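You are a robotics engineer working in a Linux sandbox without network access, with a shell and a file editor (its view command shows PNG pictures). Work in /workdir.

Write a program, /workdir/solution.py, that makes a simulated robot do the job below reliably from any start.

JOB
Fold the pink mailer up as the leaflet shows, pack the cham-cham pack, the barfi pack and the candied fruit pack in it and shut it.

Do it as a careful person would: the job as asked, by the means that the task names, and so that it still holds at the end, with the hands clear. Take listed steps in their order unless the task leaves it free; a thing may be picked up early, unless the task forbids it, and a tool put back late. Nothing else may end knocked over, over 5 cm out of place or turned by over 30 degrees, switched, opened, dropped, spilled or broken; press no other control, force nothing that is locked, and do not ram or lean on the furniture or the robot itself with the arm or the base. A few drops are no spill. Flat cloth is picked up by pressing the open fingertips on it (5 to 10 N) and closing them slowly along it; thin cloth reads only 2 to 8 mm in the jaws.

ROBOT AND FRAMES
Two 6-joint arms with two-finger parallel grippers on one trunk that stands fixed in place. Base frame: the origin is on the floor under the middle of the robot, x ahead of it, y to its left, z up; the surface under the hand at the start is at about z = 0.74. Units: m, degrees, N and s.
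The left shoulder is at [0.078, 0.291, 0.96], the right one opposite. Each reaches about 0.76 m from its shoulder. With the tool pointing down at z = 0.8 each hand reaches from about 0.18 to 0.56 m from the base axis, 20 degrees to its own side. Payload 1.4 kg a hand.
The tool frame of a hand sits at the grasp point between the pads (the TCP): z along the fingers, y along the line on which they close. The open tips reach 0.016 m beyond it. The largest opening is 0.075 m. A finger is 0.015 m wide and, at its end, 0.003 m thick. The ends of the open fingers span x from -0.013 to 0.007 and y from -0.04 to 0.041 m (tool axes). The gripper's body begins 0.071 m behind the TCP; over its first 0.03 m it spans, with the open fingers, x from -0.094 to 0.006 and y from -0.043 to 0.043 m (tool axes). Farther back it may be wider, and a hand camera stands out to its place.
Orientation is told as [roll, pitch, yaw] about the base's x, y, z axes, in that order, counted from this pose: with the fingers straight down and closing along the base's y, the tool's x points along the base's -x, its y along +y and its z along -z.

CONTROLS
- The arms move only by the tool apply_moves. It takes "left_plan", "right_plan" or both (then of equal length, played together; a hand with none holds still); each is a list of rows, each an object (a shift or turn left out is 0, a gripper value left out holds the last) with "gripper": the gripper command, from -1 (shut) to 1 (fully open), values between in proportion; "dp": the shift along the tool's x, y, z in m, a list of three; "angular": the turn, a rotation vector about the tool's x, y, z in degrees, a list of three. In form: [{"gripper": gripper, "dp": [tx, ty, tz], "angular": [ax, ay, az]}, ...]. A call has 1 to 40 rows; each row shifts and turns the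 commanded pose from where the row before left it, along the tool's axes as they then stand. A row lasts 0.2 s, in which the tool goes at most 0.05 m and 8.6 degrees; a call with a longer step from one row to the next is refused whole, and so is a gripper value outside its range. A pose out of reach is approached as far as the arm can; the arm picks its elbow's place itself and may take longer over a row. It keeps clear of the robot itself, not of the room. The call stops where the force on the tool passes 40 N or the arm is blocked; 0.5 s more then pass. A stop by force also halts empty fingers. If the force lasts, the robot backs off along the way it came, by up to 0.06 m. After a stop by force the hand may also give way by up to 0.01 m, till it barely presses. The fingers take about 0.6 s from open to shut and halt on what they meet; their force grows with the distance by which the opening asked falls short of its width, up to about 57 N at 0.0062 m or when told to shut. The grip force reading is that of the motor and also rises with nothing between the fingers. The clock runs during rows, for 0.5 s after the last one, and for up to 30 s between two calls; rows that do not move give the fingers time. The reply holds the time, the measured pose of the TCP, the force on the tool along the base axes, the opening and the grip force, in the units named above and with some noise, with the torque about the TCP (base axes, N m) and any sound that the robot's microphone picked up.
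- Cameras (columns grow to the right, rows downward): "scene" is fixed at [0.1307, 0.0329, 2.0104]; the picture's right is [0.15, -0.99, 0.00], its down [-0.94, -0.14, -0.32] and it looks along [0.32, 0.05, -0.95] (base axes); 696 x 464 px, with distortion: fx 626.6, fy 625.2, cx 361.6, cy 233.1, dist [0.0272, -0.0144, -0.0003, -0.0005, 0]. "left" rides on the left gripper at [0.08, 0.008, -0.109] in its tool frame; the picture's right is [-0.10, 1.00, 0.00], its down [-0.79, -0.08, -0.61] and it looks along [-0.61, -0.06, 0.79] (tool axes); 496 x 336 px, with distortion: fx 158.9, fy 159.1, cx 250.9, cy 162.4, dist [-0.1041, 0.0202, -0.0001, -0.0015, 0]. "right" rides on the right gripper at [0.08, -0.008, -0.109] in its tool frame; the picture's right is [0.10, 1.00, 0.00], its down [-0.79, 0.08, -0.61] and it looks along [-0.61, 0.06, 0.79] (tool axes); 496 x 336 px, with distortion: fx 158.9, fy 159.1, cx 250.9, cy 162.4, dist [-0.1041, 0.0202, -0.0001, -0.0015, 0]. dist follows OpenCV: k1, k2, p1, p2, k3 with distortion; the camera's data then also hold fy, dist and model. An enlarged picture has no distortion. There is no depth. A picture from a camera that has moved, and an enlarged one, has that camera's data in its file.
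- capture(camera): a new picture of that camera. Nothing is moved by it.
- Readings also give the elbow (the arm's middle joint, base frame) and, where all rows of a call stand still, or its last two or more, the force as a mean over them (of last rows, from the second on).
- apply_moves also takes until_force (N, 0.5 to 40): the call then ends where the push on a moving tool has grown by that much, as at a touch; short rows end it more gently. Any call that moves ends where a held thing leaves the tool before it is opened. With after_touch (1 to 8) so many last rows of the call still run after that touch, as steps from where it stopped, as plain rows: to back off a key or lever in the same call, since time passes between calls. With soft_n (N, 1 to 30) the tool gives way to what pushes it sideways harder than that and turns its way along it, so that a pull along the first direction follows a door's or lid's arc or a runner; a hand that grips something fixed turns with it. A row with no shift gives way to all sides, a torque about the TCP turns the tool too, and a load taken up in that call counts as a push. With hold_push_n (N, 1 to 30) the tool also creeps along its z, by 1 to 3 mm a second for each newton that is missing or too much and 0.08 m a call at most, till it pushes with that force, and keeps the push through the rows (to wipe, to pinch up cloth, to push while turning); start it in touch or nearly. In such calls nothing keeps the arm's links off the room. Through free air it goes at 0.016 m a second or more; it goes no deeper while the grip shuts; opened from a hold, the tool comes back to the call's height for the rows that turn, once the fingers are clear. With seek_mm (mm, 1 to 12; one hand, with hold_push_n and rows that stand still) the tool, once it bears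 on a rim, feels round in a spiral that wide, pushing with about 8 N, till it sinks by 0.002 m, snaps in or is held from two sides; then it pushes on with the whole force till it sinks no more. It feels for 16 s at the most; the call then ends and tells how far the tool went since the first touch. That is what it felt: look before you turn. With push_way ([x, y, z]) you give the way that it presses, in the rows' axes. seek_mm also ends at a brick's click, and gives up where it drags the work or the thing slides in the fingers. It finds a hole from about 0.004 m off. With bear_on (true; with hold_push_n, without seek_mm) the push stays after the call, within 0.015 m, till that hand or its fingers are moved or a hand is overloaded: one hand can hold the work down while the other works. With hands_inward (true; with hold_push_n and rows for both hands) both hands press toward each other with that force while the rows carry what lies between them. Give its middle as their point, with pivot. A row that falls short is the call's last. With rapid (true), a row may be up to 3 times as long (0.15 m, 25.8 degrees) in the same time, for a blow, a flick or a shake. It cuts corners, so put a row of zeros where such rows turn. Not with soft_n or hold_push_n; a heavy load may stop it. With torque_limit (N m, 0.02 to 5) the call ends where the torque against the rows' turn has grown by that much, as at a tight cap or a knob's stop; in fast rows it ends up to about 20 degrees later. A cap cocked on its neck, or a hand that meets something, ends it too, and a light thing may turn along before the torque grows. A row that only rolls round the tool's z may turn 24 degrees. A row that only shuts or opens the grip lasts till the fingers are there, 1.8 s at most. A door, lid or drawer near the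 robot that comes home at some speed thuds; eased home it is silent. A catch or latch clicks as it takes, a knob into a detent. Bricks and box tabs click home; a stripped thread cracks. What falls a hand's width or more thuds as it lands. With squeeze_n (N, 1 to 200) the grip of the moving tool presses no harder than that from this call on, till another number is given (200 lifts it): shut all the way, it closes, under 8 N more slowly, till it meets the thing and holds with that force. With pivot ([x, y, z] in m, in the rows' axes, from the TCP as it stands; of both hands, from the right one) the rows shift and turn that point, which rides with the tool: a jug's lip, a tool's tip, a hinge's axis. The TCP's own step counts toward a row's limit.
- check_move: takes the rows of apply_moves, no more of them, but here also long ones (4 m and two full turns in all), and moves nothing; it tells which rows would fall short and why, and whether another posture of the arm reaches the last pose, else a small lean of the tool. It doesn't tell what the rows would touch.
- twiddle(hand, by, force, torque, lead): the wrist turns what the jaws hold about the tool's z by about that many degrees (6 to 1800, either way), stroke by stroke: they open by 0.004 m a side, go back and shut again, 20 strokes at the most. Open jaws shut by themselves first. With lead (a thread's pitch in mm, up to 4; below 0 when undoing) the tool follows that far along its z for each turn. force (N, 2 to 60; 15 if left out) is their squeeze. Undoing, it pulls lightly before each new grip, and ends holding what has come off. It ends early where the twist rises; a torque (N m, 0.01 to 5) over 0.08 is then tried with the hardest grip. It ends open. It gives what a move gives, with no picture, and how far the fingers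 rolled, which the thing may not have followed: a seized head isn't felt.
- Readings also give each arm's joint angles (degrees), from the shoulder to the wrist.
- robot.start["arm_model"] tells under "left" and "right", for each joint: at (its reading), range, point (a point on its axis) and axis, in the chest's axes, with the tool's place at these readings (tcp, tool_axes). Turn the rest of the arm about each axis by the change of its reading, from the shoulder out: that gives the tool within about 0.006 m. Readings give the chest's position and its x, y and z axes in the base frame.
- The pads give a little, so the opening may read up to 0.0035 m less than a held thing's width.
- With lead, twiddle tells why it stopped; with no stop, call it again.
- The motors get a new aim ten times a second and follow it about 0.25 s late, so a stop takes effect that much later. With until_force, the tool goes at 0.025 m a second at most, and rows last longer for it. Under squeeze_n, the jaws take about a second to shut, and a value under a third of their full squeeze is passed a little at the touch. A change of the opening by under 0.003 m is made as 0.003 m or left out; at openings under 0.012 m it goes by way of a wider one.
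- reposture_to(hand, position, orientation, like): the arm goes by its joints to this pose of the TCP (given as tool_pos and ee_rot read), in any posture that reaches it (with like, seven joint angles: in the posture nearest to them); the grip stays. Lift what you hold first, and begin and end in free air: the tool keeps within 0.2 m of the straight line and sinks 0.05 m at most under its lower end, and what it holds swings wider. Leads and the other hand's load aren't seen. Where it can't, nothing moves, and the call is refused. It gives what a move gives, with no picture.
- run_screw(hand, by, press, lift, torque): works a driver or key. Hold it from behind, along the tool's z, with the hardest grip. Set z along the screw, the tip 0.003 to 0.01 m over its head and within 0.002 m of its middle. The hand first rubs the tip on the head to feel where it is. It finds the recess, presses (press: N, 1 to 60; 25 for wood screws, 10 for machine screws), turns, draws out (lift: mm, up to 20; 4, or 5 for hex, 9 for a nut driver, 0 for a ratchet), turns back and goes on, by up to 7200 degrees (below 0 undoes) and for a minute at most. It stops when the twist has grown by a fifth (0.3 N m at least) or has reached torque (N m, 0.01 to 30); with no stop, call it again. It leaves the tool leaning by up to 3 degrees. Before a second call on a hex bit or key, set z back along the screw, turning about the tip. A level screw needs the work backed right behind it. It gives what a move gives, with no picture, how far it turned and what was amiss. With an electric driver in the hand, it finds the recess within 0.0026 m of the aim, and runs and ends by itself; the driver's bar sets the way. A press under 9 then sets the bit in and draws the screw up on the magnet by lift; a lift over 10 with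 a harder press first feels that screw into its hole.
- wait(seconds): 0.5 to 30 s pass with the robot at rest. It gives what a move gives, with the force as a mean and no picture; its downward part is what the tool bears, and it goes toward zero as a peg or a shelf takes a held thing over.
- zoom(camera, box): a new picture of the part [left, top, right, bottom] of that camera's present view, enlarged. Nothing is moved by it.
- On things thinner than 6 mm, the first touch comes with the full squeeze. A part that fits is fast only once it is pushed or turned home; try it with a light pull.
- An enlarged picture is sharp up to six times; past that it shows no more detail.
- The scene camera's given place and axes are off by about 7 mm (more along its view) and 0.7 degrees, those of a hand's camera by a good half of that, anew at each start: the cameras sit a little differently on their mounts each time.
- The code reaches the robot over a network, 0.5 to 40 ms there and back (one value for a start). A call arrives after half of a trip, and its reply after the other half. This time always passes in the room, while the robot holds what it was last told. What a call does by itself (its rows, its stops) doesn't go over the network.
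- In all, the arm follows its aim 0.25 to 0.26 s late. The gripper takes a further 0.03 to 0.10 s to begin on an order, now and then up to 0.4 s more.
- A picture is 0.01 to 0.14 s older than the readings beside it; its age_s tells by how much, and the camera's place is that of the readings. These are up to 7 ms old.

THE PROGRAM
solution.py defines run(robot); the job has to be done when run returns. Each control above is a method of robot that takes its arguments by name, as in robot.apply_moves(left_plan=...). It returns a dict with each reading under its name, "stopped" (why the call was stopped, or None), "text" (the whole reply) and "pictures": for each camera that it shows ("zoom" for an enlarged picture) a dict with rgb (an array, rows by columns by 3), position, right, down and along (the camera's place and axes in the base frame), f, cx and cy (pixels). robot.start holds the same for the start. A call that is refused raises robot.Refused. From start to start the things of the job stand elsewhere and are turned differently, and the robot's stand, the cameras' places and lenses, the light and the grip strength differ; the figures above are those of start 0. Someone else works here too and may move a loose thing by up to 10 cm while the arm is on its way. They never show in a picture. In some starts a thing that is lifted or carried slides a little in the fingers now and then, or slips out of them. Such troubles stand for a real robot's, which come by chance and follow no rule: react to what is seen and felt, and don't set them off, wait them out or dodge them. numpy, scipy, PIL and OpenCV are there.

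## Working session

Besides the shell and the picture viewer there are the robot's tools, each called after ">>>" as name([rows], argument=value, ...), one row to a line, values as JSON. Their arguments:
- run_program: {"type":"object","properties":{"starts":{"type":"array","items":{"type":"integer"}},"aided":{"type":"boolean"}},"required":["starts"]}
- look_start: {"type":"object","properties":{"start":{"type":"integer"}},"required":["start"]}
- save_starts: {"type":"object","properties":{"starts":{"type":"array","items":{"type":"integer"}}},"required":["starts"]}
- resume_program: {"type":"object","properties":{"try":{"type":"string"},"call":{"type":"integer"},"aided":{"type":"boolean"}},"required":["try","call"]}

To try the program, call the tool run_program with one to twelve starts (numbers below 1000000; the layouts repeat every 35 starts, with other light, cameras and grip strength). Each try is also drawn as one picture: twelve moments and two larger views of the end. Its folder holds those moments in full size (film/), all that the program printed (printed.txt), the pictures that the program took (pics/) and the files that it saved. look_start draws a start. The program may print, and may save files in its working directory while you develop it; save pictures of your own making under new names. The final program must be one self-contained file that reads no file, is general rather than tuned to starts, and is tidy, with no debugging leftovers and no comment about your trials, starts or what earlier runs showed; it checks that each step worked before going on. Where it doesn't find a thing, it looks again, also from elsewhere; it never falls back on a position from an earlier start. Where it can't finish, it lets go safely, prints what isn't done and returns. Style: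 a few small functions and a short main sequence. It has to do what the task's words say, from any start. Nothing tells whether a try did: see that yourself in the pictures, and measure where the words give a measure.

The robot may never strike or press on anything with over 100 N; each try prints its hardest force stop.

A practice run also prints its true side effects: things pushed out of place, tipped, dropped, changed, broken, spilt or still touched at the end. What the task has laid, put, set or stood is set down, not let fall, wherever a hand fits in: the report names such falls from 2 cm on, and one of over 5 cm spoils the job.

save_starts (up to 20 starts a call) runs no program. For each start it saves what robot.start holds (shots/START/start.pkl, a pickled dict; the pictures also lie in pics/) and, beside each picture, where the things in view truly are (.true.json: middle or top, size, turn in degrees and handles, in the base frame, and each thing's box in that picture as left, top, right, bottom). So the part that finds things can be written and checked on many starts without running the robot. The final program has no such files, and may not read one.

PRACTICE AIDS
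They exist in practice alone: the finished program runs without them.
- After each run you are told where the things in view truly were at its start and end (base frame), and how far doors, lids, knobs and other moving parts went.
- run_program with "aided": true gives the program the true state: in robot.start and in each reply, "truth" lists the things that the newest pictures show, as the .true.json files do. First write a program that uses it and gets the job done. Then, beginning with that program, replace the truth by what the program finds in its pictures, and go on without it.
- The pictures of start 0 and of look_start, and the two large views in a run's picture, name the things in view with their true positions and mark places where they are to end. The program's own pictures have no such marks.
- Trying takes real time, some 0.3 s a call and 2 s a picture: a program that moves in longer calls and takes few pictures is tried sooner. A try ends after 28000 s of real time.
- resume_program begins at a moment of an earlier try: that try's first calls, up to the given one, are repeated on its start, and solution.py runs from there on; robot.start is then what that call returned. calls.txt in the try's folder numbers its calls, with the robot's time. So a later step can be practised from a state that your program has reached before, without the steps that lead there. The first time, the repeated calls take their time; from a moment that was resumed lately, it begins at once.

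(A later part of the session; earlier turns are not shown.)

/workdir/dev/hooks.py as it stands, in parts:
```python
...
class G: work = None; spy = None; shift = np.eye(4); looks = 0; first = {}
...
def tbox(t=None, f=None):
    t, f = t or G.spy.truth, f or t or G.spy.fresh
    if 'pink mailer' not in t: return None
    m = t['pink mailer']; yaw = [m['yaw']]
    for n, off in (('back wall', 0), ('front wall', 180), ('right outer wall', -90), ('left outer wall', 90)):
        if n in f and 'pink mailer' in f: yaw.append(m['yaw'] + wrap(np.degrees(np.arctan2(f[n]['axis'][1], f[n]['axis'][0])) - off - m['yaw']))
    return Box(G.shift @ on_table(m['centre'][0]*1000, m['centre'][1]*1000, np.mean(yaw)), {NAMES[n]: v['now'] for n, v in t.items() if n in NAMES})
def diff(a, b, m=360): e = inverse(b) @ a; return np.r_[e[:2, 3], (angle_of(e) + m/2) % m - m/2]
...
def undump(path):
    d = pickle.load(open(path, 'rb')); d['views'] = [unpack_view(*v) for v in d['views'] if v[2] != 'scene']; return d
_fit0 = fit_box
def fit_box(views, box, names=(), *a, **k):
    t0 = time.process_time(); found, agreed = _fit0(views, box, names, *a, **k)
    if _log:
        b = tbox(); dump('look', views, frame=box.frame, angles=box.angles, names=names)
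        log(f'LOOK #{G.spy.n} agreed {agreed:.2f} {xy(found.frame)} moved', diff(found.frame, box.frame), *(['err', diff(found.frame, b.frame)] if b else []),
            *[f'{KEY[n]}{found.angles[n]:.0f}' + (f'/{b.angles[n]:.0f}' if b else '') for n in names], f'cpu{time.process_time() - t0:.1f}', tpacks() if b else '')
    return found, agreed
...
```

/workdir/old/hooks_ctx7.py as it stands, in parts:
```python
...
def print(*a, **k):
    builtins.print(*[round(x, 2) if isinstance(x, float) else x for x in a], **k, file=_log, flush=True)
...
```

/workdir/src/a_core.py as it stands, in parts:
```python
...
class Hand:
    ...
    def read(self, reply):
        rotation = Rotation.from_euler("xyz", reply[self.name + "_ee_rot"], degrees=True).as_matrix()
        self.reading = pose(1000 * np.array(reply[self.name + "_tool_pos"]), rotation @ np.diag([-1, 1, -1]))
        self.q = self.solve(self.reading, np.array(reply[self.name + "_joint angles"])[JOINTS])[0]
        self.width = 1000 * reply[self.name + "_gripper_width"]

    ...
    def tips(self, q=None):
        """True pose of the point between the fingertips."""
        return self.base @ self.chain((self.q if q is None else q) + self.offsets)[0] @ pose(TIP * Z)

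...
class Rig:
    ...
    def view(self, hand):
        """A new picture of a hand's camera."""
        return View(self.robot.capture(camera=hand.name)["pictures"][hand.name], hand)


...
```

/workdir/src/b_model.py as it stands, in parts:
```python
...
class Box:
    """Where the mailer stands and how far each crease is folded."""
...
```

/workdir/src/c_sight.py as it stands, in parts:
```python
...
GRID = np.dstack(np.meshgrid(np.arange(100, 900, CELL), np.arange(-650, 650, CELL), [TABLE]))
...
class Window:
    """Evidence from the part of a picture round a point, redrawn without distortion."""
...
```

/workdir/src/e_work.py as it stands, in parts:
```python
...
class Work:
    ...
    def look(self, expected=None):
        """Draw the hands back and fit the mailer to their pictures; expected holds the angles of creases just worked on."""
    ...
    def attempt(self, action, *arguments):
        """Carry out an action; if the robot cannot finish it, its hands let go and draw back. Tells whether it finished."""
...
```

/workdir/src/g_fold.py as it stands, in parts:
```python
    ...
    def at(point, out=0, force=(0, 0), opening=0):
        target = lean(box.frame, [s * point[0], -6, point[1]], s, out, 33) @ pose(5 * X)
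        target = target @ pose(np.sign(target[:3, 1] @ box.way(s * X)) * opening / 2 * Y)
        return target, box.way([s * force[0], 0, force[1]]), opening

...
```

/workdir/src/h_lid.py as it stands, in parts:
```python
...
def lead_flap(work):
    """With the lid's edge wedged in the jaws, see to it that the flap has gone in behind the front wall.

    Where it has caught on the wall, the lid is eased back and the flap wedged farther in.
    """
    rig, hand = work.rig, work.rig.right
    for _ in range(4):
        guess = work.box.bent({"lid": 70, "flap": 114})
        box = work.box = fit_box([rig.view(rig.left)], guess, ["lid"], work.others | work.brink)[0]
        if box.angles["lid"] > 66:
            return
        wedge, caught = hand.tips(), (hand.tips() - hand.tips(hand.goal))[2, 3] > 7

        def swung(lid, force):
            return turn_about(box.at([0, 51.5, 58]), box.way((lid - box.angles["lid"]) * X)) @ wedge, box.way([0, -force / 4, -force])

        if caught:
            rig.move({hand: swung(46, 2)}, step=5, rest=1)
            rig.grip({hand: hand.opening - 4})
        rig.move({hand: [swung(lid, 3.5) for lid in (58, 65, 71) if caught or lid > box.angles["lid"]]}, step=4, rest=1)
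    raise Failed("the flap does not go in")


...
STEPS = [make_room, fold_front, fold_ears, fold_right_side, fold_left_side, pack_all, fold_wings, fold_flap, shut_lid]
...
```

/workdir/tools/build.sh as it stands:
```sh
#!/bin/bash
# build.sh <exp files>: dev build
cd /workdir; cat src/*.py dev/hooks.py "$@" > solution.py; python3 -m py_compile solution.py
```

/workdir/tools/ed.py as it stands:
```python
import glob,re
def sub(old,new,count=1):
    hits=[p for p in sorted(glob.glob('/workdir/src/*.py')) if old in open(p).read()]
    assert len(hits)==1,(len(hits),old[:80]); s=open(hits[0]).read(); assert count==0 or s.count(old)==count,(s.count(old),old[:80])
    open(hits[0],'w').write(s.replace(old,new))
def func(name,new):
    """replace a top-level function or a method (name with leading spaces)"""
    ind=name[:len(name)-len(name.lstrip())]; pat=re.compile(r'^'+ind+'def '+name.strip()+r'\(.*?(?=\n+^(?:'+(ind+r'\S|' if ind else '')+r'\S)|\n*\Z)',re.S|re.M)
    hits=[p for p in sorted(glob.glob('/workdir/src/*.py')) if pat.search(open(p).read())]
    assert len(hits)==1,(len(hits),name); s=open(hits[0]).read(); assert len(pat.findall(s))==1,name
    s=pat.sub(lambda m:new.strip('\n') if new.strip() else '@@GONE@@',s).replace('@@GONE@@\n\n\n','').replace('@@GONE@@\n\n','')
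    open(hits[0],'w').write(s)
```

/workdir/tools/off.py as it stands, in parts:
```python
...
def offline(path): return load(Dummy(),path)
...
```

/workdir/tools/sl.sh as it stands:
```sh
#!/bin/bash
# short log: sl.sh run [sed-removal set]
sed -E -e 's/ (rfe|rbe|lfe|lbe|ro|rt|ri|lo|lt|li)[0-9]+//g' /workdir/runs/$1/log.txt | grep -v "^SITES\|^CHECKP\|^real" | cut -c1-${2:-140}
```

```bash
cd /workdir; tools/sl.sh 087_start44 150
```

```text
TRY tuck_in
#341 t737 tuck_in:1761 r[9 50 208] e[-5 3 -3] r0 w48.3 l[-216 -42 189] e[1 0 -1] r1 w0.0 | [460 -9 y-88] F90 B90 L1 T54 rw92 lw92
#342 t738 tuck_in:1762 r[12 45 200] e[-1 -3 1] r1 w48.3 | [460 -9 y-88] F90 B90 L1 T54 rw92 lw92
#343 t742 tuck_in:1763 r[16 16 132] e[3 -9 -6] r2 w48.6 | [460 -9 y-88] F90 B91 L10 T115 rw92 lw92
#344 t747 tuck_in:1764 r[18 -40 63] e[5 -16 -10] r4 w51.3 | [457 -10 y-89] F90 B91 L83 T65 rw92 lw92
LOOK #345 agreed 0.97 [456 -7 y-92] moved [-4.  -8.  -4.1] err [-3.  -0.8 -2.6] L82/83 cpu0.2  chamin[ 5. 13. 15.]y1 barfin[-28.   9.  37.]y1 candin[3
#346 t751 tuck_in:1766 r[14 -40 70] e[5 -3 4] r1 w48.0 | [457 -9 y-89] F91 B91 L86 T42 rw92 lw92
#347 t753 tuck_in:1768 r[9 -35 128] e[0 1 2] r0 w48.3 | [457 -8 y-89] F91 B91 L51 T48 rw92 lw92
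#348 t757 logged:1911 l[-217 -43 188] e[-1 0 -2] r0 w0.0 r[215 -49 190] e[1 2 0] r0 w0.0 | [457 -8 y-89] F91 B91 L51 T48 rw92 lw92
LOOK #350 agreed 0.97 [460 -9 y-89] moved [1.5 4.  2.5] err [ 0.6  3.1 -0.1] L52/51 T48/48 cpu0.5  chamin[ 6. 13. 15.]y1 barfin[-28.  10.  37.]y1 cand
TRY tuck_in
#351 t763 tuck_in:1761 r[11 42 212] e[-2 -4 1] r0 w48.3 l[-217 -43 188] e[-1 0 -2] r0 w0.0 | [457 -8 y-89] F91 B91 L51 T48 rw92 lw92
#352 t764 tuck_in:1762 r[11 42 202] e[-1 -4 3] r0 w48.3 | [457 -8 y-89] F91 B91 L51 T48 rw92 lw92
#353 t768 tuck_in:1763 r[21 14 123] e[9 -9 -16] r4 w48.3 | [457 -8 y-89] F91 B91 L51 T48 rw92 lw92
#354 t773 tuck_in:1764 r[24 -48 60] e[8 -17 -12] r4 w51.3 | [460 -5 y-89] F91 B91 L85 T53 rw92 lw92
LOOK #355 agreed 0.98 [460 -4 y-90] moved [-5.2  0.  -1. ] err [-1.7  0.1 -1.1] L84/85 cpu0.2  chamin[ 6. 13. 15.]y1 barfin[-28.  10.  37.]y1 candin[3
#356 t777 tuck_in:1766 r[20 -45 71] e[10 -10 5] r4 w47.7 | [460 -5 y-89] F91 B91 L87 T41 rw92 lw92
#357 t779 tuck_in:1768 r[16 -40 127] e[1 0 1] r1 w48.3 | [465 1 y-89] F91 B91 L53 T48 rw92 lw92
#358 t783 logged:1911 l[-212 -51 193] e[-1 1 3] r0 w0.0 r[219 -58 193] e[1 0 3] r0 w0.0 | [465 1 y-89] F91 B91 L53 T48 rw92 lw92
LOOK #360 agreed 0.98 [469 -1 y-89] moved [-3.   9.   0.5] err [ 1.4  4.  -0.2] L54/53 T48/48 cpu0.6  chamin[ 6. 13. 15.]y1 barfin[-28.   9.  37.]y0 c
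TRY tuck_in
#361 t789 tuck_in:1761 r[13 44 212] e[-1 -3 1] r0 w47.7 l[-214 -52 193] e[1 1 3] r0 w0.0 | [465 1 y-89] F91 B91 L53 T48 rw92 lw92
#362 t790 tuck_in:1762 r[13 43 200] e[-1 -4 1] r1 w47.7 | [465 1 y-89] F91 B91 L53 T48 rw92 lw92
#363 t794 tuck_in:1763 r[22 16 122] e[8 -8 -16] r4 w47.7 | [465 1 y-89] F91 B91 L53 T48 rw92 lw92
#364 t800 tuck_in:1764 r[26 -46 61] e[9 -15 -12] r4 w50.7 | [469 5 y-89] F91 B91 L85 T54 rw92 lw92
LOOK #365 agreed 0.98 [470 6 y-91] moved [-6.3  0.8 -1.1] err [-0.9  0.7 -1.3] L83/85 cpu0.2  chamin[ 6. 13. 15.]y1 barfin[-27.   9.  37.]y0 candin[38
#366 t803 tuck_in:1766 r[22 -44 71] e[11 -9 5] r4 w48.6 | [470 6 y-89] F91 B91 L86 T40 rw92 lw92
#367 t806 tuck_in:1768 r[20 -40 128] e[2 0 2] r1 w49.2 | [474 13 y-90] F91 B91 L53 T48 rw92 lw92
#368 t810 logged:1911 l[-208 -63 192] e[-1 1 2] r0 w0.0 r[223 -62 193] e[1 2 3] r0 w0.0 | [474 13 y-90] F91 B91 L53 T48 rw92 lw92
LOOK #370 agreed 0.98 [478 11 y-90] moved [-5.5  8.   0.5] err [ 1.7  3.8 -0.1] L54/53 T47/48 cpu0.4  chamin[ 6. 13. 15.]y1 barfin[-27.   9.  37.]y1 c
TRY tuck_in
#371 t815 tuck_in:1761 r[13 40 201] e[-1 -6 -10] r2 w48.0 l[-213 -64 191] e[0 0 1] r0 w0.0 | [474 13 y-90] F91 B91 L53 T48 rw92 lw92
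#372 t816 tuck_in:1762 r[12 42 199] e[-1 -4 1] r1 w48.0 | [474 13 y-90] F91 B91 L53 T48 rw92 lw92
#373 t820 tuck_in:1763 r[24 12 118] e[11 -12 -21] r5 w48.0 | [474 13 y-90] F91 B91 L53 T48 rw92 lw92
#374 t826 tuck_in:1764 r[25 -46 61] e[9 -16 -12] r4 w50.4 | [476 15 y-90] F91 B91 L85 T54 rw92 lw92
LOOK #375 agreed 0.98 [478 15 y-91] moved [-4.2  0.  -1. ] err [-0.6  1.8 -1.1] L84/85 cpu0.2  chamin[ 6. 13. 15.]y1 barfin[-28.   9.  37.]y1 candin[3
#376 t829 tuck_in:1766 r[22 -44 71] e[10 -9 5] r3 w48.6 | [477 16 y-90] F91 B91 L86 T41 rw92 lw92
#377 t832 tuck_in:1768 r[16 -36 129] e[2 2 3] r1 w48.9 | [480 19 y-90] F91 B91 L53 T48 rw92 lw92
#378 t836 logged:1911 l[-212 -70 192] e[-1 1 2] r0 w0.0 r[220 -69 193] e[0 1 3] r1 w0.0 | [480 19 y-90] F91 B91 L53 T48 rw92 lw92
LOOK #380 agreed 0.97 [484 17 y-90] moved [-2.   6.2  1.1] err [1.5 4.1 0. ] L54/53 T48/48 cpu0.4  chamin[ 6. 13. 15.]y1 barfin[-27.   9.  37.]y1 cand
TRY tuck_in
#381 t841 tuck_in:1761 r[11 41 203] e[-4 -4 -4] r1 w48.3 l[-215 -69 192] e[-1 1 2] r0 w0.0 | [480 19 y-90] F91 B91 L53 T48 rw92 lw92
#382 t842 tuck_in:1762 r[14 37 182] e[0 -10 -17] r3 w48.3 | [480 19 y-90] F91 B91 L53 T48 rw92 lw92
#383 t846 tuck_in:1763 r[23 14 121] e[10 -10 -18] r4 w48.3 | [480 19 y-90] F91 B91 L53 T48 rw92 lw92
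#384 t851 tuck_in:1764 r[26 -47 61] e[10 -17 -12] r5 w51.3 | [483 21 y-90] F91 B91 L85 T54 rw92 lw92
LOOK #385 agreed 0.95 [479 23 y-96] moved [-6.  -5.2 -6. ] err [-2.4 -4.2 -5.6] L80/85 cpu0.2  chamin[ 5. 13. 15.]y1 barfin[-28.   9.  37.]y0 candin[3
#386 t855 tuck_in:1766 r[20 -44 70] e[12 -5 4] r3 w48.0 | [482 23 y-91] F91 B91 L86 T42 rw92 lw92
#387 t857 tuck_in:1768 r[14 -42 126] e[2 -1 0] r0 w48.3 | [484 27 y-91] F91 B91 L53 T48 rw92 lw92
#388 t861 logged:1911 l[-206 -77 192] e[0 1 2] r0 w0.0 r[226 -69 194] e[2 0 4] r0 w0.0 | [484 27 y-91] F91 B91 L53 T48 rw92 lw92
LOOK #390 agreed 0.98 [489 25 y-91] moved [-3.   9.2  4.8] err [ 1.4  4.4 -0.1] L54/53 T48/48 cpu0.4  chamin[ 7. 13. 15.]y1 barfin[-27.   9.  37.]y1 c
GIVEN UP 390 the lid does not stay shut | run:1962 > shut_lid:1788
#391 t863 release:963 l[-206 -74 197] e[0 3 5] r1 w20.1 | [484 27 y-91] F91 B91 L53 T48 rw92 lw92
#392 t864 release:964 l[-205 -83 232] e[1 2 1] r0 w20.1 | [484 27 y-91] F91 B91 L53 T48 rw92 lw92
#393 t865 release:965 l[-205 -83 232] e[1 2 1] r0 w20.1 | [484 27 y-91] F91 B91 L53 T48 rw92 lw92
#394 t866 release:963 r[227 -69 198] e[1 0 4] r0 w20.1 | [484 27 y-91] F91 B91 L53 T48 rw92 lw92
#395 t868 release:964 r[226 -79 236] e[0 -1 3] r0 w20.1 | [484 27 y-91] F91 B91 L53 T48 rw92 lw92
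#396 t869 release:965 r[229 -78 236] e[1 0 3] r0 w20.1 | [484 27 y-91] F91 B91 L53 T48 rw92 lw92
```

```bash
cd /workdir; cat src/c_sight.py | sed -n 1,152p; cat tools/off.py
```

```text
# ---------------------------------------------------------------- finding things

CELL = 5
GRID = np.dstack(np.meshgrid(np.arange(100, 900, CELL), np.arange(-650, 650, CELL), [TABLE]))


def filled(shape, point_sets):
    mask = np.zeros(shape[:2], np.uint8)
    for points in point_sets:
        cv2.fillConvexPoly(mask, cv2.convexHull(np.int32(16 * np.clip(points, -2000, 2000))), 1, shift=4)
    return mask


def clearance(cells):
    """Each cell's distance from the nearest of the given cells."""
    return CELL * np.minimum(cv2.distanceTransform(np.uint8(cells == 0), cv2.DIST_L2, 5), 999)


def footprint(solids, margin=0):
    """The cells of the table under solids or within a margin of them."""
    cells = filled(GRID.shape, [(corners - GRID[0, 0])[:, :2] / CELL for corners in solids])
    return clearance(cells) <= margin if margin else cells > 0


def cell_of(points):
    column, row = np.moveaxis(np.round((points - GRID[0, 0])[..., :2] / CELL).astype(int), -1, 0)
    return np.clip(row, 0, GRID.shape[0] - 1), np.clip(column, 0, GRID.shape[1] - 1)


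def mosaic(views, evidence, height):
    """What the pictures tell on average about each cell of a level plane."""
    colours = [view.colours(GRID + height * Z) for view in views]
    return sum(map(evidence, colours)) / (sum(map(in_sight, colours)) + 0.3)


def search(evidence, solids, angles):
    """The pose on the table in which a thing covers the evidence best, and how well; solids gives its shape."""
    best, half = (None, -np.inf), int(np.linalg.norm(np.vstack(solids(np.eye(4))), axis=1).max() / CELL) + 4
    for angle in angles:
        shape = footprint(solids(pose(GRID[half, half], rot(angle * Z))))[:2 * half + 1, :2 * half + 1]
        template = (1.4 * shape - 0.4 * (clearance(shape) <= 15)) / shape.sum()
        score = cv2.filter2D(np.float32(evidence), -1, np.float32(template), borderType=cv2.BORDER_CONSTANT)
        cell = np.unravel_index(score.argmax(), score.shape)
        best = max(best, (on_table(*GRID[cell][:2], angle), score[cell]), key=itemgetter(1))
    return best


class Window:
    """Evidence from the part of a picture round a point, redrawn without distortion."""

    def __init__(self, view, centre, radius, colour, size):
        eye = view.frame[:3, 3]
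        self.frame = aim(eye, centre - eye, view.frame[:3, 0])
        self.lens = {"f": size / 2 / min(1.4, radius / np.linalg.norm(centre - eye)), "cx": size / 2, "cy": size / 2}
        rays = np.dstack(np.meshgrid(*[np.arange(size) - size / 2] * 2, [self.lens["f"]]))
        self.colours = view.colours(place(self.frame, rays))
        self.evidence = np.float32(colour(self.colours))
        ways = rays @ self.frame[:3, :3].T
        self.ground = eye + ways * (TABLE - eye[2]) / np.minimum(ways[..., 2:], -1)

    def outline(self, solids):
        return filled(self.evidence.shape, [project(self.lens, self.frame, corners) for corners in solids])

    def score(self, solids):
        mask = self.outline(solids)
        return cv2.mean(self.evidence, mask)[0] * cv2.countNonZero(mask)


def agreement(windows, solids):
    """How much of what can be seen of the solids has the right colour, from -1 to 1."""
    seen = np.concatenate([window.evidence[window.outline(solids) > 0] for window in windows])
    return seen.sum() / (np.abs(seen).sum() + 300)


def climb(score, best, steps, rounds):
    """Values that score better than any near them, by a pattern search with halving steps."""
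    top = score(best)
    for scale in 0.5 ** np.arange(rounds):
        before = None
        while before != top:
            before = top
            for move in scale * np.vstack([steps, -steps]):
                while (value := score(best + move)) > top:
                    best, top = best + move, value
    return best


def shifted(frame, values):
    return frame @ pose([*values[:2], 0], rot(values[2] * Z))


def fit_box(views, box, names, cluttered):
    """The mailer with its pose and the named creases fitted to its outline in the pictures, and their agreement.

    Where the background is one of the cluttered cells, only a clear lilac counts in full, and maroon counts only
    once the mailer has shaded sides.
    """
    def varied(values):
        return Box(shifted(box.frame, values), box.angles | dict(zip(names, np.clip(values[3:], 0, 130))))

    def score(values):
        solids = list(varied(values).solids())
        return sum(window.score(solids) for window in windows) - 4 * np.abs(values - expected)[3:].sum()

    corners = np.vstack(list(box.solids()))
    centre = (corners.min(0) + corners.max(0)) / 2
    windows = [Window(view, centre, np.linalg.norm(corners - centre, axis=1).max() + 110, pink, 480) for view in views]
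    for window in windows:
        doubtful = cluttered[cell_of(window.ground)]
        lit = np.percentile(np.r_[window.colours[(window.evidence > 0.9) & ~doubtful].mean(-1), 100], 70)
        most = np.interp(lilac(window.colours, lit), [0, 1], [0.5 if box.angles["back"] > 60 else -0.3, 1])
        window.evidence[doubtful] = np.minimum(window.evidence, most)[doubtful]
    expected = np.array([0, 0, 0] + [box.angles[name] for name in names], float)
    steps = np.diag([4, 4, 2] + [8] * len(names))
    starts = [expected + 16 * (i * steps[0] + j * steps[1]) for i in (0, -1, 1) for j in (0, -1, 1)]
    values = climb(score, max(starts, key=score), 8 * steps[:3], 5)
    for i in range(3, len(values)):
        values = max([values] + [np.r_[values[:i], angle, values[i + 1:]] for angle in range(0, 130, 10)], key=score)
    found = varied(climb(score, values, steps, 5))
    return found, agreement(windows, list(found.solids()))


def fit_pack(views, pack, frame, colour, cover=()):
    """The pose of a pack fitted to its outline in the pictures, and their agreement; the solids in cover may hide it."""
    def score(values):
        return sum(window.score(pack.solids(shifted(frame, values))) for window in windows)

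    windows = [Window(view, frame[:3, 3], 100, colour, 200) for view in views]
    for window in windows:
        plain = cv2.morphologyEx(window.evidence, cv2.MORPH_CLOSE, cv2.getStructuringElement(cv2.MORPH_ELLIPSE, (19, 19)))
        window.evidence = np.where(plain > 0, plain, window.evidence * (1 - window.outline(cover)))
    found = shifted(frame, max((climb(score, turn * Z, np.diag([8, 8, 16]), 6) for turn in (0, 45, 90, -45)), key=score))
    halo = cuboid(found, np.add(pack.size, [70, 70, 0]))
    return found, agreement(windows, pack.solids(found)) - max(0, agreement(windows, [halo]) + 0.1)


def bare(colours):
    """1 for the colours of the table tops, with or without the window's glare, else 0."""
    hue, saturation, value = hsv(colours)
    wood = (abs(hue - 42) < 22) & (saturation > 0.09) & (saturation < 0.4) & (value > 0.42)
    green = (abs(hue - 122) < 28) & (abs(saturation - 0.34) < 0.1) & (value > 0.17)
    glare = (value > np.where((abs(hue - 215) < 35) & (saturation > 0.05), 0.45, 0.7)) & (saturation < 0.35)
    return (wood | green | glare & (pinkness(colours) < 0.06)) * in_sight(colours)


def things(views, odd):
    """Those patches of odd-looking cells that are too large or too dark to be a sheen on the table."""
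    count, labels = cv2.connectedComponents(cv2.morphologyEx(np.uint8(odd), cv2.MORPH_OPEN, np.ones((5, 5))))
    brightness = mosaic(views, lambda colours: hsv(colours)[2] * in_sight(colours), 0)
    return np.isin(labels, [i for i in range(1, count) if (labels == i).sum() > 450 or brightness[labels == i].mean() < 0.45])
# offline: exec sources, load a checkpoint without robot
NOLOG=1
import glob
exec(''.join(open(f).read() for f in sorted(glob.glob('/workdir/src/*.py')))+open('/workdir/dev/hooks.py').read())

class Dummy:
    start={}; Refused=Exception
def offline(path): return load(Dummy(),path)
def _seg(a,b,n): return np.linspace(a,b,n)
def hand_points(w):
    P=[];tag=[]
    def add(p,t): p=np.reshape(p,(-1,3)); P.append(p); tag.extend([t]*len(p))
    for s in(1,-1):
        for z in np.arange(0,-69,-4.):
            rear=np.interp(-z,[0,50,61,68],[-5.5,-52,-70,-95]); th=np.interp(-z,[0,25,68],[2.5,6.5,24])
            for x in np.linspace(6.3,rear,int((6.3-rear)/8)+2):
                f=1 if x>-15 else 0.5
                add([[x,s*w/2,z],[x,s*(w/2+th*f),z]],'tip' if z>-13 else 'finger')
    g=lambda xs,ys,zs: np.stack(np.meshgrid(xs,ys,zs),-1)
    add(g(_seg(-96,6.5,9),_seg(-w/2-36,w/2+36,8),[-68,-78]),'carriage')
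    add(g(_seg(-96,6.5,9),_seg(-42,42,7),[-78,-102]),'body')
    for z in range(-110,-200,-15): add([[-44+29*np.cos(a),29*np.sin(a),z] for a in np.arange(0,6.28,.6)],'motor')
    add(g(_seg(-15,80,9),[0],[-138]),'stick'); add(g([72,102],[-20,20],[-122,-150]),'camera')
    return np.vstack(P),np.array(tag)
def arm_points(h,q,w):
    P,t=hand_points(w); P=place(h.tips(q),P)
    _,pts,ax=h.chain(q+h.offsets); pts=place(h.base,pts); S=[];sph=np.array([[1,0,0],[-1,0,0],[0,1,0],[0,-1,0],[0,0,1],[0,0,-1]])
    for c,r in [(pts[4]+ax[4]*d,32) for d in(-60,-30,0,25)]+[(pts[3],38)]+[(p,32) for p in _seg(pts[3],pts[2],7)]: S.append(c+r*sph)
    S=np.vstack(S); return np.vstack([P,S]),np.r_[t,['wrist']*len(S)]
def panel_gap(box,name,P):
    l=place(inverse(box.panel(name)),P); o=PANELS[name][3]; a,b=o,np.roll(o,-1,0); d=b-a
    t=np.clip(((l[:,None,:2]-a)*d).sum(-1)/(d*d).sum(-1),0,1); e=np.linalg.norm(l[:,None,:2]-a-t[...,None]*d,axis=-1).min(1)*~inside(o,l)
    return np.hypot(e,np.maximum(abs(l[:,2]-1.5)-1.5,0))
from scipy.spatial import cKDTree
def check(tag,box,items,skip=(),near=8):
    """items: {hand:(pose,w)}"""
    out=f'{tag}:'; A={}
    for h,(T,w) in items.items():
        h.range[2,0]=18
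        q,m=h.joints_for(T,h.goal)
        if m>1: q,m=min((h.joints_for(T,s) for s in(h.zero,np.array([0,30,100,0,90,0.]))),key=lambda r:r[1])
        if m<1: h.goal=q
        P,t=A[h]=arm_points(h,q,w); out+=f' {h.name[0]}{q.round().astype(int).tolist()}'+(f' MISS{m:.0f}' if m>1 else '')
        body=t!='tip'; z=P[body,2]-TABLE; i=z.argmin()
        if t[body][i]!='finger' and z[i]<40: out+=f' table:{t[body][i]}{z[i]:.0f}'
        mid=(abs(P[:,1])<260)&(P[:,2]<1000)
        if P[mid,0].min()<190: out+=f' trunk x{P[mid,0].min():.0f}'
        for n in PANELS:
            if n in skip: continue
            d=panel_gap(box,n,P[body]); i=d.argmin()
            if d[i]<near: out+=f' {n}:{t[body][i]}{d[i]:.0f}'
    if len(A)==2:
        (P,t),(Q,u)=A.values(); d,j=cKDTree(Q).query(P); i=d.argmin(); out+=f' hands {t[i]}/{u[j[i]]} {d[i]:.0f}'
    print(out.replace("'",''))
```

```bash
cd /workdir; cat > /tmp/t1.py <<'E'
exec(open('/workdir/tools/off.py').read())
work=offline('081_start44/ck_shut_lid.pkl')
ims=[]
for f in ['084_start22/look_366','085_start44/look_345','086_start44/look_346','087_start44/look_345','087_start44/look_355','087_start44/look_365','087_start44/look_385']:
    d=undump('/workdir/runs/'+f+'.pkl'); G.shift=d['shift']; b=tbox(d['truth'],d['fresh'])
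    g=Box(d['frame'],d['angles'])
    found,ag=_fit0(d['views'],g,['lid','flap'],np.zeros(GRID.shape[:2],bool))
    print(f,'L%.0f/%.0f T%.0f/%.0f'%(found.angles['lid'],b.angles['lid'],found.angles['flap'],b.angles['flap']),diff(found.frame,b.frame),round(ag,2))
    w=Window(d['views'][0],b.at([0,0,60]),130,pink,360); ims.append(np.clip(w.colours,0,255).astype(np.uint8)[...,::-1])
ims+= [ims[0]*0]
cv2.imwrite('/tmp/m.png',np.vstack([np.hstack(ims[:4]),np.hstack(ims[4:8])]))
E
python3 /tmp/t1.py
```

```text
084_start22/look_366 L78/78 T114/120 [-4.4  2.3  0.6] 0.96
085_start44/look_345 L74/74 T114/107 [-2.5  2.3  0. ] 0.97
086_start44/look_346 L73/73 T114/106 [-1.2  2.2 -0.5] 0.97
087_start44/look_345 L84/83 T63/65 [-2.9  2.2  0.4] 0.98
087_start44/look_355 L86/85 T51/53 [-1.4  2.3  0.1] 0.98
087_start44/look_365 L87/85 T52/54 [-0.2  3.   0.5] 0.98
087_start44/look_385 L88/85 T47/54 [-0.5  4.1  0.4] 0.98
```

View /tmp/m.png

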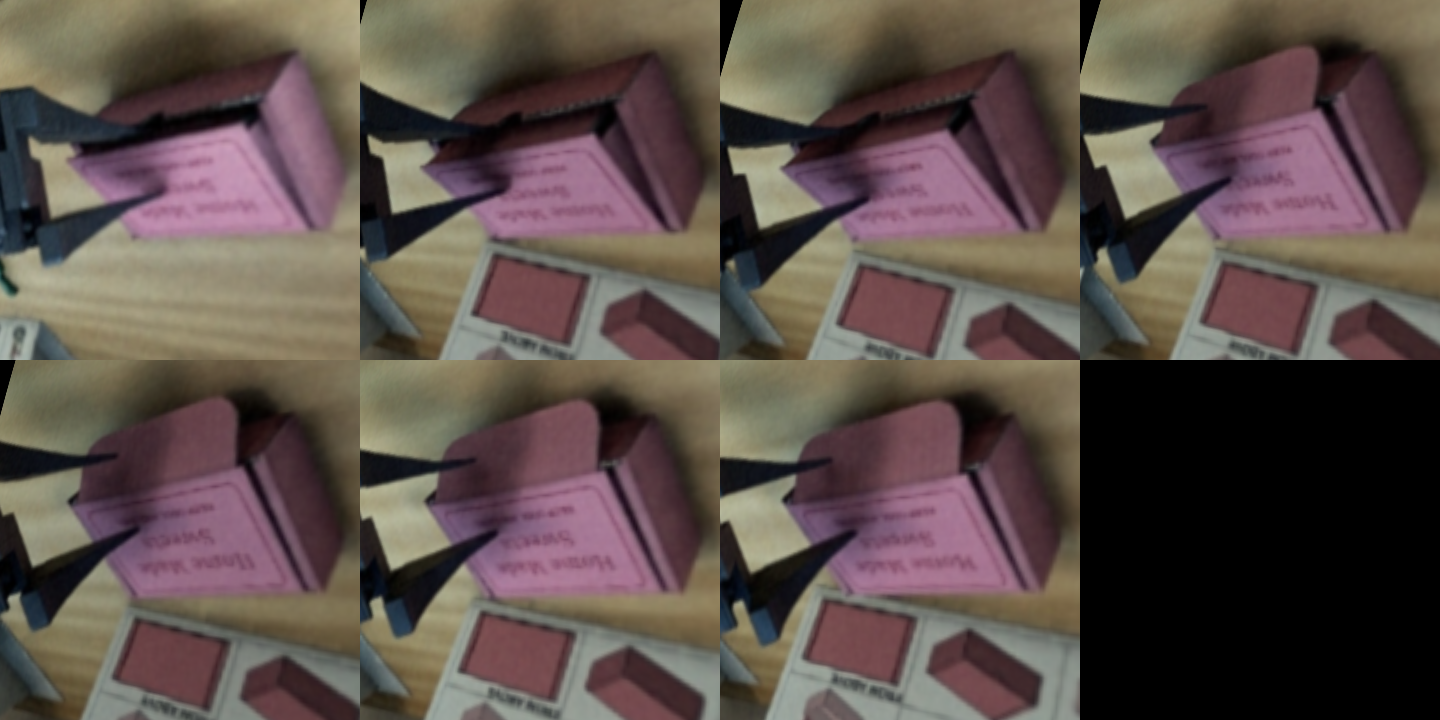

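```bash
cd /workdir; cat > /tmp/e.py <<'E'
exec(open('/workdir/tools/ed.py').read())
sub('''        box = work.box = fit_box([rig.view(rig.left)], guess, ["lid"], work.others | work.brink)[0]
        if box.angles["lid"] > 66:
            return
''','''        box = work.box = fit_box([rig.view(rig.left)], guess, ["lid", "flap"], work.others | work.brink)[0]
        if box.angles["lid"] > 66 and box.angles["flap"] > 80:
            return
''')
sub('''        wedge, caught = hand.tips(), (hand.tips() - hand.tips(hand.goal))[2, 3] > 7
''','''        wedge, caught = hand.tips(), (hand.tips() - hand.tips(hand.goal))[2, 3] > 7 or box.angles["flap"] <= 80
''')
E
python3 /tmp/e.py; cat > dev/x.py <<'E'
RESUME, UNTIL = ('081_start44','shut_lid'), None
WEDGE = tuple((l, f - (17 if l > 20 else 0), *r) for l, f, *r in WEDGE)
def shut_lid(work):
    work.attempt(tuck_in)
    work.look({"lid": 88, "flap": 88})
STEPS[-1]=shut_lid
E
tools/build.sh dev/x.py
```

```text
(no output)
```

>>> resume_program(try="081_start44", call=340, aided=true)

```text
start 44: the program ran to its end; ended at 765 s after 14 calls; force stops 0; side effects: none; picture: runs/088_start44/film.png
truly, at the start (base frame, m): pink mailer middle [0.311, 0.017, 0.741], turned -95.0 degrees; cham-cham pack middle [0.348, -0.258, 0.752], turned -106.0 degrees; pink mailer inside top [0.315, 0.017, 0.743], turned -95.0 degrees; barfi pack middle [0.443, 0.32, 0.75], turned -22.0 degrees; candied fruit pack middle [0.458, -0.296, 0.75], turned 144.0 degrees; pink mailer left outer wall middle [0.32, 0.135, 0.741], turned to -0.0 degrees (shut 90.0, open 0.0); pink mailer right inner wall middle [0.296, -0.163, 0.741], turned to -0.0 degrees (shut 90.0, open 0.0); pink mailer left wall top middle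 [0.323, 0.167, 0.741], turned to -0.0 degrees (shut 90.0, open 0.0); pink mailer left back ear middle [0.398, 0.118, 0.741], turned to 0.0 degrees (shut 90.0, open 0.0); pink mailer right wall top middle [0.299, -0.132, 0.741], turned to -0.0 degrees (shut 90.0, open 0.0); pink mailer left front ear middle [0.241, 0.131, 0.741], turned to -0.0 degrees (shut 90.0, open 0.0); pink mailer left inner wall middle [0.326, 0.198, 0.741], turned to -0.0 degrees (shut 90.0, open 0.0); pink mailer back wall middle [0.391, 0.011, 0.741], turned to -0.0 degrees (shut 90.0, open 0.0); brass pillar sleeve middle [0.324, -0.377, 0.789], turned -90.0 degrees; pink mailer right outer wall middle [0.301, -0.1, 0.741], turned to -0.0 degrees (shut 90.0, open 0.0); pink mailer right back ear middle [0.381, -0.096, 0.741], turned to 0.0 degrees (shut 90.0, open 0.0)
truly, at the end (base frame, m): pink mailer middle [0.465, -0.002, 0.741], turned -89.0 degrees; cham-cham pack middle [0.478, -0.008, 0.755], turned -88.0 degrees; pink mailer inside top [0.469, -0.002, 0.743], turned -89.0 degrees; barfi pack middle [0.474, 0.025, 0.777], turned -89.0 degrees; candied fruit pack middle [0.473, -0.04, 0.777], turned -178.0 degrees; pink mailer left lid wing middle [0.462, 0.074, 0.813], turned to 91.7 degrees (shut 90.0, open 0.0); pink mailer left wall top middle [0.464, 0.083, 0.799], turned to 93.2 degrees (shut 90.0, open 0.0); pink mailer right lid wing middle [0.464, -0.079, 0.813], turned to 92.0 degrees (shut 90.0, open 0.0); pink mailer right wall top middle [0.466, -0.088, 0.8], turned to 90.1 degrees (shut 90.0, open 0.0); pink mailer left outer wall middle [0.464, 0.086, 0.771], turned to 89.5 degrees (shut 90.0, open 0.0); pink mailer left inner wall middle [0.464, 0.079, 0.771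], turned to 86.1 degrees (shut 90.0, open 0.0); pink mailer right outer wall middle [0.466, -0.091, 0.771], turned to 89.5 degrees (shut 90.0, open 0.0); pink mailer tuck flap middle [0.411, -0.003, 0.856], turned to 48.3 degrees (shut 90.0, open 0.0); brass pillar sleeve middle [0.324, -0.377, 0.789], turned -90.0 degrees; pink mailer lid middle [0.476, -0.002, 0.83], turned to 51.3 degrees (shut 90.0, open 0.0); pink mailer front wall middle [0.414, -0.003, 0.77], turned to 90.8 degrees (shut 90.0, open 0.0)
truly, parts that move: pink mailer left outer wall turns from 90 (shut) to 0 (open) degrees: -0 at the start, -0 to 89.5 on the way, 89.5 at the end; pink mailer right inner wall turns from 90 (shut) to 0 (open) degrees: -0 at the start, -0 to 89.2 on the way, 89.2 at the end; pink mailer left wall top turns from 90 (shut) to 0 (open) degrees: -0 at the start, -0 to 93.2 on the way, 93.2 at the end; pink mailer left back ear turns from 90 (shut) to 0 (open) degrees: 0 at the start, 0 to 0 on the way, 0 at the end; pink mailer right wall top turns from 90 (shut) to 0 (open) degrees: -0 at the start, -0 to 90.1 on the way, 90.1 at the end; pink mailer left front ear turns from 90 (shut) to 0 (open) degrees: -0 at the start, -0 to -0 on the way, -0 at the end; pink mailer left inner wall turns from 90 (shut) to 0 (open) degrees: -0 at the start, -0 to 86.1 on the way, 86.1 at the end; pink mailer back wall turns from 90 (shut) to 0 (open) degrees: -0 at the start, -0 to 91.3 on the way, 91.2 at the end
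```

```bash
cd /workdir; tools/sl.sh 088_start44 130
```

```text
TRY tuck_in
#341 t737 tuck_in:1761 r[10 50 210] e[-3 3 -1] r0 w48.3 l[-216 -41 189] e[1 1 -1] r0 w0.0 | [460 -9 y-88] F90 B90 L1 T54 rw92 lw92
#342 t738 tuck_in:1762 r[12 45 199] e[-1 -2 0] r1 w48.3 | [460 -9 y-88] F90 B90 L1 T54 rw92 lw92
#343 t742 tuck_in:1763 r[16 16 133] e[2 -8 -5] r3 w48.6 | [460 -9 y-88] F90 B91 L10 T114 rw92 lw92
#344 t747 tuck_in:1764 r[17 -40 61] e[4 -17 -11] r4 w48.6 | [458 -10 y-88] F91 B91 L84 T67 rw92 lw92
LOOK #345 agreed 0.98 [461 -8 y-88] moved [-3.2 -3.  -0.8] err [-2.4  3.3  0.1] L86/84 T63/67 cpu0.3  chamin[ 5. 13. 15.]y1 barfin
#346 t750 lead_flap:1736 r[20 -21 112] e[3 -4 -9] r1 w48.3 | [458 -10 y-88] F91 B91 L51 T62 rw92 lw92
#347 t752 lead_flap:1737 r[20 -21 112] e[3 -4 -9] r1 w44.4 | [458 -10 y-88] F91 B91 L52 T62 rw92 lw92
#348 t755 lead_flap:1738 r[20 -38 79] e[3 -4 -6] r2 w44.4 | [456 -11 y-89] F91 B91 L75 T62 rw92 lw92
LOOK #349 agreed 0.95 [450 -6 y-95] moved [ -2. -11.  -7.] err [-5.3 -5.8 -6.2] L70/75 T114/62 cpu0.2  chamin[ 5. 12. 15.]y1 barfi
#350 t759 tuck_in:1766 r[15 -40 70] e[11 -1 4] r2 w47.1 | [453 -10 y-89] F91 B91 L86 T42 rw92 lw92
#351 t761 tuck_in:1768 r[14 -39 124] e[4 1 -2] r1 w47.7 | [454 -4 y-89] F91 B91 L52 T48 rw92 lw92
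#352 t765 logged:1911 l[-211 -41 188] e[-1 0 -2] r0 w0.0 r[220 -47 190] e[0 0 0] r1 w0.0 | [454 -4 y-89] F91 B91 L51 T48 rw92 lw92
LOOK #354 agreed 0.97 [457 -5 y-90] moved [-2.3  7.   5.4] err [ 0.3  3.3 -0.5] L52/51 T50/48 cpu0.5  chamin[ 6. 13. 15.]y1 barfin
END 765.0 [454 -4 y-89] F91 B91 L51 T48 rw92 lw92  chamin[ 6. 13. 15.]y1 barfin[-27.   9.  37.]y0 candin[38.  8. 37.]y-89
```

```bash
cd /workdir; cat > dev/x.py <<'E'
RESUME, UNTIL = ('081_start22','shut_lid'), None
WEDGE = tuple((l, f + (10 if l > 20 else 0), *r) for l, f, *r in WEDGE)
def shut_lid(work):
    work.attempt(tuck_in)
    work.look({"lid": 88, "flap": 88})
STEPS[-1]=shut_lid
E
tools/build.sh dev/x.py
```

```text
(no output)
```

>>> resume_program(try="081_start22", call=361, aided=true)

```text
start 22: the program ran to its end; ended at 850 s after 36 calls; force stops 0; side effects: none; picture: runs/089_start22/film.png
truly, at the start (base frame, m): pink mailer middle [0.406, -0.029, 0.741], turned -66.0 degrees; cham-cham pack middle [0.472, -0.317, 0.752], turned -83.0 degrees; pink mailer inside top [0.409, -0.028, 0.743], turned -66.0 degrees; barfi pack middle [0.42, 0.261, 0.75], turned -99.0 degrees; candied fruit pack middle [0.394, -0.246, 0.75], turned 13.0 degrees; pink mailer left front ear middle [0.29, 0.038, 0.741], turned to -0.0 degrees (shut 90.0, open 0.0); pink mailer left wall top middle [0.346, 0.108, 0.741], turned to -0.0 degrees (shut 90.0, open 0.0); pink mailer left outer wall middle [0.359, 0.078, 0.741], turned to -0.0 degrees (shut 90.0, open 0.0); pink mailer left inner wall middle [0.333, 0.137, 0.741], turned to -0.0 degrees (shut 90.0, open 0.0); pink mailer front wall middle [0.332, -0.061, 0.741], turned to 0.0 degrees (shut 90.0, open 0.0);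 pink mailer left back ear middle [0.435, 0.101, 0.741], turned to 0.0 degrees (shut 90.0, open 0.0); pink mailer right front ear middle [0.376, -0.159, 0.741], turned to -0.0 degrees (shut 90.0, open 0.0); pink mailer back wall middle [0.48, 0.003, 0.741], turned to -0.0 degrees (shut 90.0, open 0.0); pink mailer right outer wall middle [0.453, -0.137, 0.741], turned to -0.0 degrees (shut 90.0, open 0.0); pink mailer right wall top middle [0.466, -0.167, 0.741], turned to -0.0 degrees (shut 90.0, open 0.0); pink mailer left lid wing middle [0.513, 0.125, 0.741], turned to 0.0 degrees (shut 90.0, open 0.0)
truly, at the end (base frame, m): pink mailer middle [0.517, -0.175, 0.741], turned -93.0 degrees; cham-cham pack middle [0.51, -0.193, 0.755], turned 83.0 degrees; pink mailer inside top [0.521, -0.175, 0.743], turned -93.0 degrees; barfi pack middle [0.507, -0.153, 0.777], turned 86.0 degrees; candied fruit pack middle [0.504, -0.223, 0.777], turned 176.0 degrees; pink mailer tuck flap middle [0.545, -0.176, 0.893], turned to 104.3 degrees (shut 90.0, open 0.0); pink mailer right lid wing middle [0.545, -0.252, 0.85], turned to 93.2 degrees (shut 90.0, open 0.0); pink mailer lid middle [0.57, -0.178, 0.849], turned to 0.3 degrees (shut 90.0, open 0.0); pink mailer left lid wing middle [0.553, -0.1, 0.85], turned to 90.9 degrees (shut 90.0, open 0.0); pink mailer right wall top middle [0.513, -0.26, 0.799], turned to 90.7 degrees (shut 90.0, open 0.0); pink mailer front wall middle [0.465, -0.172, 0.77], turned to 89.1 degrees (shut 90.0, open 0.0); pink mailer left wall top middle [0.522, -0.09, 0.799], turned to 92.5 degrees (shut 90.0, open 0.0); pink mailer right inner wall middle [0.513, -0.256, 0.771], turned to 88.5 degrees (shut 90.0, open 0.0); pink mailer right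 outer wall middle [0.512, -0.263, 0.771], turned to 89.5 degrees (shut 90.0, open 0.0); pink mailer back wall middle [0.569, -0.178, 0.771], turned to 89.3 degrees (shut 90.0, open 0.0); pink mailer left inner wall middle [0.521, -0.094, 0.771], turned to 86.8 degrees (shut 90.0, open 0.0)
truly, parts that move: pink mailer left front ear turns from 90 (shut) to 0 (open) degrees: -0 at the start, -0 to -0 on the way, -0 at the end; pink mailer left wall top turns from 90 (shut) to 0 (open) degrees: -0 at the start, -0 to 92.9 on the way, 92.5 at the end; pink mailer left outer wall turns from 90 (shut) to 0 (open) degrees: -0 at the start, -0 to 89.5 on the way, 89.5 at the end; pink mailer left inner wall turns from 90 (shut) to 0 (open) degrees: -0 at the start, -0 to 86.8 on the way, 86.8 at the end; pink mailer front wall turns from 90 (shut) to 0 (open) degrees: 0 at the start, 0 to 91.3 on the way, 89.1 at the end; pink mailer left back ear turns from 90 (shut) to 0 (open) degrees: 0 at the start, 0 to 0 on the way, 0 at the end; pink mailer right front ear turns from 90 (shut) to 0 (open) degrees: -0 at the start, -0 to -0 on the way, -0 at the end; pink mailer back wall turns from 90 (shut) to 0 (open) degrees: -0 at the start, -0 to 91.3 on the way, 89.3 at the end
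given up: the mailer does not look as it should
```

```bash
cd /workdir; tools/sl.sh 089_start22 130
```

```text
TRY tuck_in
#362 t794 tuck_in:1761 r[7 43 212] e[-3 -4 2] r1 w47.6 l[-218 -49 190] e[0 2 0] r0 w0.0 | [463 -11 y-90] F90 B90 L1 T53 rw94 lw91
#363 t796 tuck_in:1762 r[8 44 200] e[-2 -2 2] r0 w47.6 | [463 -11 y-90] F90 B90 L1 T53 rw94 lw91
#364 t800 tuck_in:1763 r[12 14 132] e[2 -9 -6] r2 w47.8 | [463 -11 y-90] F90 B91 L12 T117 rw94 lw91
  STOP 365 stopped in row 17 (right hand): the held thing left the tool; the commanded pose is now th | [454 -10 y-89] F90 B91 L40
#366 t806 tuck_in:1764 r[10 -3 81] e[-1 6 9] r2 w35.1 | [454 -10 y-90] F90 B91 L52 T144 rw94 lw91
LOOK #367 agreed 0.93 [455 -6 y-88] moved [ -3.2 -11.    0.8] err [-4.4  1.6  1.3] L54/52 T118/144 cpu0.3  chamin[12.  8. 15.]y180
#368 t808 lead_flap:1736 r[11 1 88] e[0 1 0] r1 w35.1 | [454 -10 y-90] F90 B91 L45 T144 rw94 lw91
  STOP 369 stopped in row 1 (right hand): the held thing left the tool; the commanded pose is now the | [452 -11 y-90] F90 B91 L44
#370 t810 lead_flap:1737 r[11 7 92] e[0 5 4] r1 w30.4 | [452 -10 y-90] F90 B91 L40 T149 rw94 lw91
#371 t813 lead_flap:1738 r[8 -2 73] e[-2 4 10] r2 w31.3 | [452 -11 y-90] F91 B91 L59 T146 rw94 lw91
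LOOK #372 agreed 0.94 [453 -6 y-89] moved [ 0.  -2.3 -0.6] err [-4.4  1.3  0.7] L63/59 T116/146 cpu0.2  chamin[12.  9. 15.]y180 ba
#373 t815 lead_flap:1736 r[10 7 88] e[2 1 0] r0 w31.0 | [451 -11 y-90] F91 B91 L42 T147 rw94 lw91
  STOP 374 stopped in row 1 (right hand): the held thing left the tool; the commanded pose is now the | [450 -11 y-90] F91 B91 L41
#375 t817 lead_flap:1737 r[10 9 90] e[1 2 1] r0 w27.3 | [450 -11 y-90] F91 B91 L41 T152 rw94 lw91
#376 t819 lead_flap:1738 r[10 -1 80] e[-2 2 15] r3 w26.4 | [452 -8 y-88] t2 F91 B91 L59 T157 rw94 lw91
LOOK #377 agreed 0.95 [454 -4 y-88] moved [-2.   1.   1.1] err [-3.3  2.4  0.7] L60/59 T114/157 cpu0.2  chamin[12.  9. 18.]y179t2 
#378 t821 lead_flap:1736 r[11 5 84] e[3 -3 -10] r2 w27.3 | [450 -9 y-89] F90 B91 L51 T152 rw94 lw91
#379 t823 lead_flap:1737 r[11 7 85] e[3 -3 -8] r2 w22.6 | [449 -9 y-89] F90 B91 L51 T158 rw94 lw91
#379 t823 lead_flap:1738 r[11 7 85] e[3 -3 -8] r2 w22.6 | [449 -9 y-89] F90 B91 L51 T158 rw94 lw91
FAILED tuck_in Failed the right hand cannot reach [449. -17. 816.]
#380 t824 release:963 l[-215 -33 189] e[0 1 0] r0 w20.0 | [449 -9 y-89] F90 B91 L51 T158 rw94 lw91
#381 t826 release:964 l[-214 -41 231] e[1 1 3] r1 w20.0 | [449 -9 y-89] F90 B91 L51 T158 rw94 lw91
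#382 t826 release:965 l[-214 -40 231] e[1 1 3] r1 w20.0 | [449 -9 y-89] F90 B91 L51 T158 rw94 lw91
#383 t827 release:963 r[11 7 85] e[0 1 0] r0 w42.6 | [450 -9 y-89] F90 B91 L44 T133 rw94 lw91
#384 t829 release:964 r[11 2 117] e[2 -4 -11] r2 w42.9 | [425 -38 y-88] t13 F90 B90 L24 T138 rw94 lw91
#385 t830 release:965 r[13 3 118] e[1 -5 -9] r2 w42.9 | [424 -105 y-88] t14 F90 B90 L22 T138 rw94 lw91
#386 t835 logged:1911 l[-8 -391 189] e[0 0 -1] r0 w0.0 r[-8 42 184] e[1 3 -6] r1 w9.0 | [401 -179 y180] t16 F90 B89 L-7 T172 rw94 
LOOK #388 agreed 0.71 [399 -204 y-67] moved [198.  -62.2  20.4] err [  1.8  25.5 112.7] L0/-7 T22/172 cpu0.5  chamin[ 11.   7. 104
#389 t842 logged:1911 l[-317 1 290] e[-1 0 0] r0 w0.0 r[24 -6 289] e[0 -5 -1] r1 w9.0 | [480 -149 y-90] t38 F90 B88 L-14 T172 rw94
LOOK #391 agreed 0.31 [464 -143 y4] moved [139.5   5.   92. ] err [ -5.4 -16.1  94.3] L18/-14 T0/172 cpu0.9  chamin[ 20. -19. 184.
GIVEN UP 391 the mailer does not look as it should | run:1962 > shut_lid:1972 > look:904
#392 t844 release:963 l[-318 1 291] e[-1 0 1] r0 w20.0 | [479 -149 y-90] t38 F90 B88 L-14 T172 rw94 lw91
#393 t846 release:964 l[-336 -12 325] e[-1 2 3] r1 w20.0 | [479 -149 y-90] t38 F90 B88 L-14 T172 rw94 lw91
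#394 t846 release:965 l[-349 -12 325] e[0 2 3] r1 w20.0 | [479 -149 y-90] t38 F90 B88 L-14 T172 rw94 lw91
  TEXT 395 heard: thud
#395 t848 release:963 r[12 -53 294] e[-1 -3 5] r1 w29.0 | [526 -161 y-91] F89 B89 T104 rw93 lw91
#396 t849 release:964 r[32 -59 330] e[0 5 9] r2 w29.0 | [526 -161 y-91] F89 B89 T104 rw93 lw91
#397 t850 release:965 r[40 -58 333] e[-1 6 11] r2 w29.0 | [526 -161 y-91] F89 B89 T104 rw93 lw91
```

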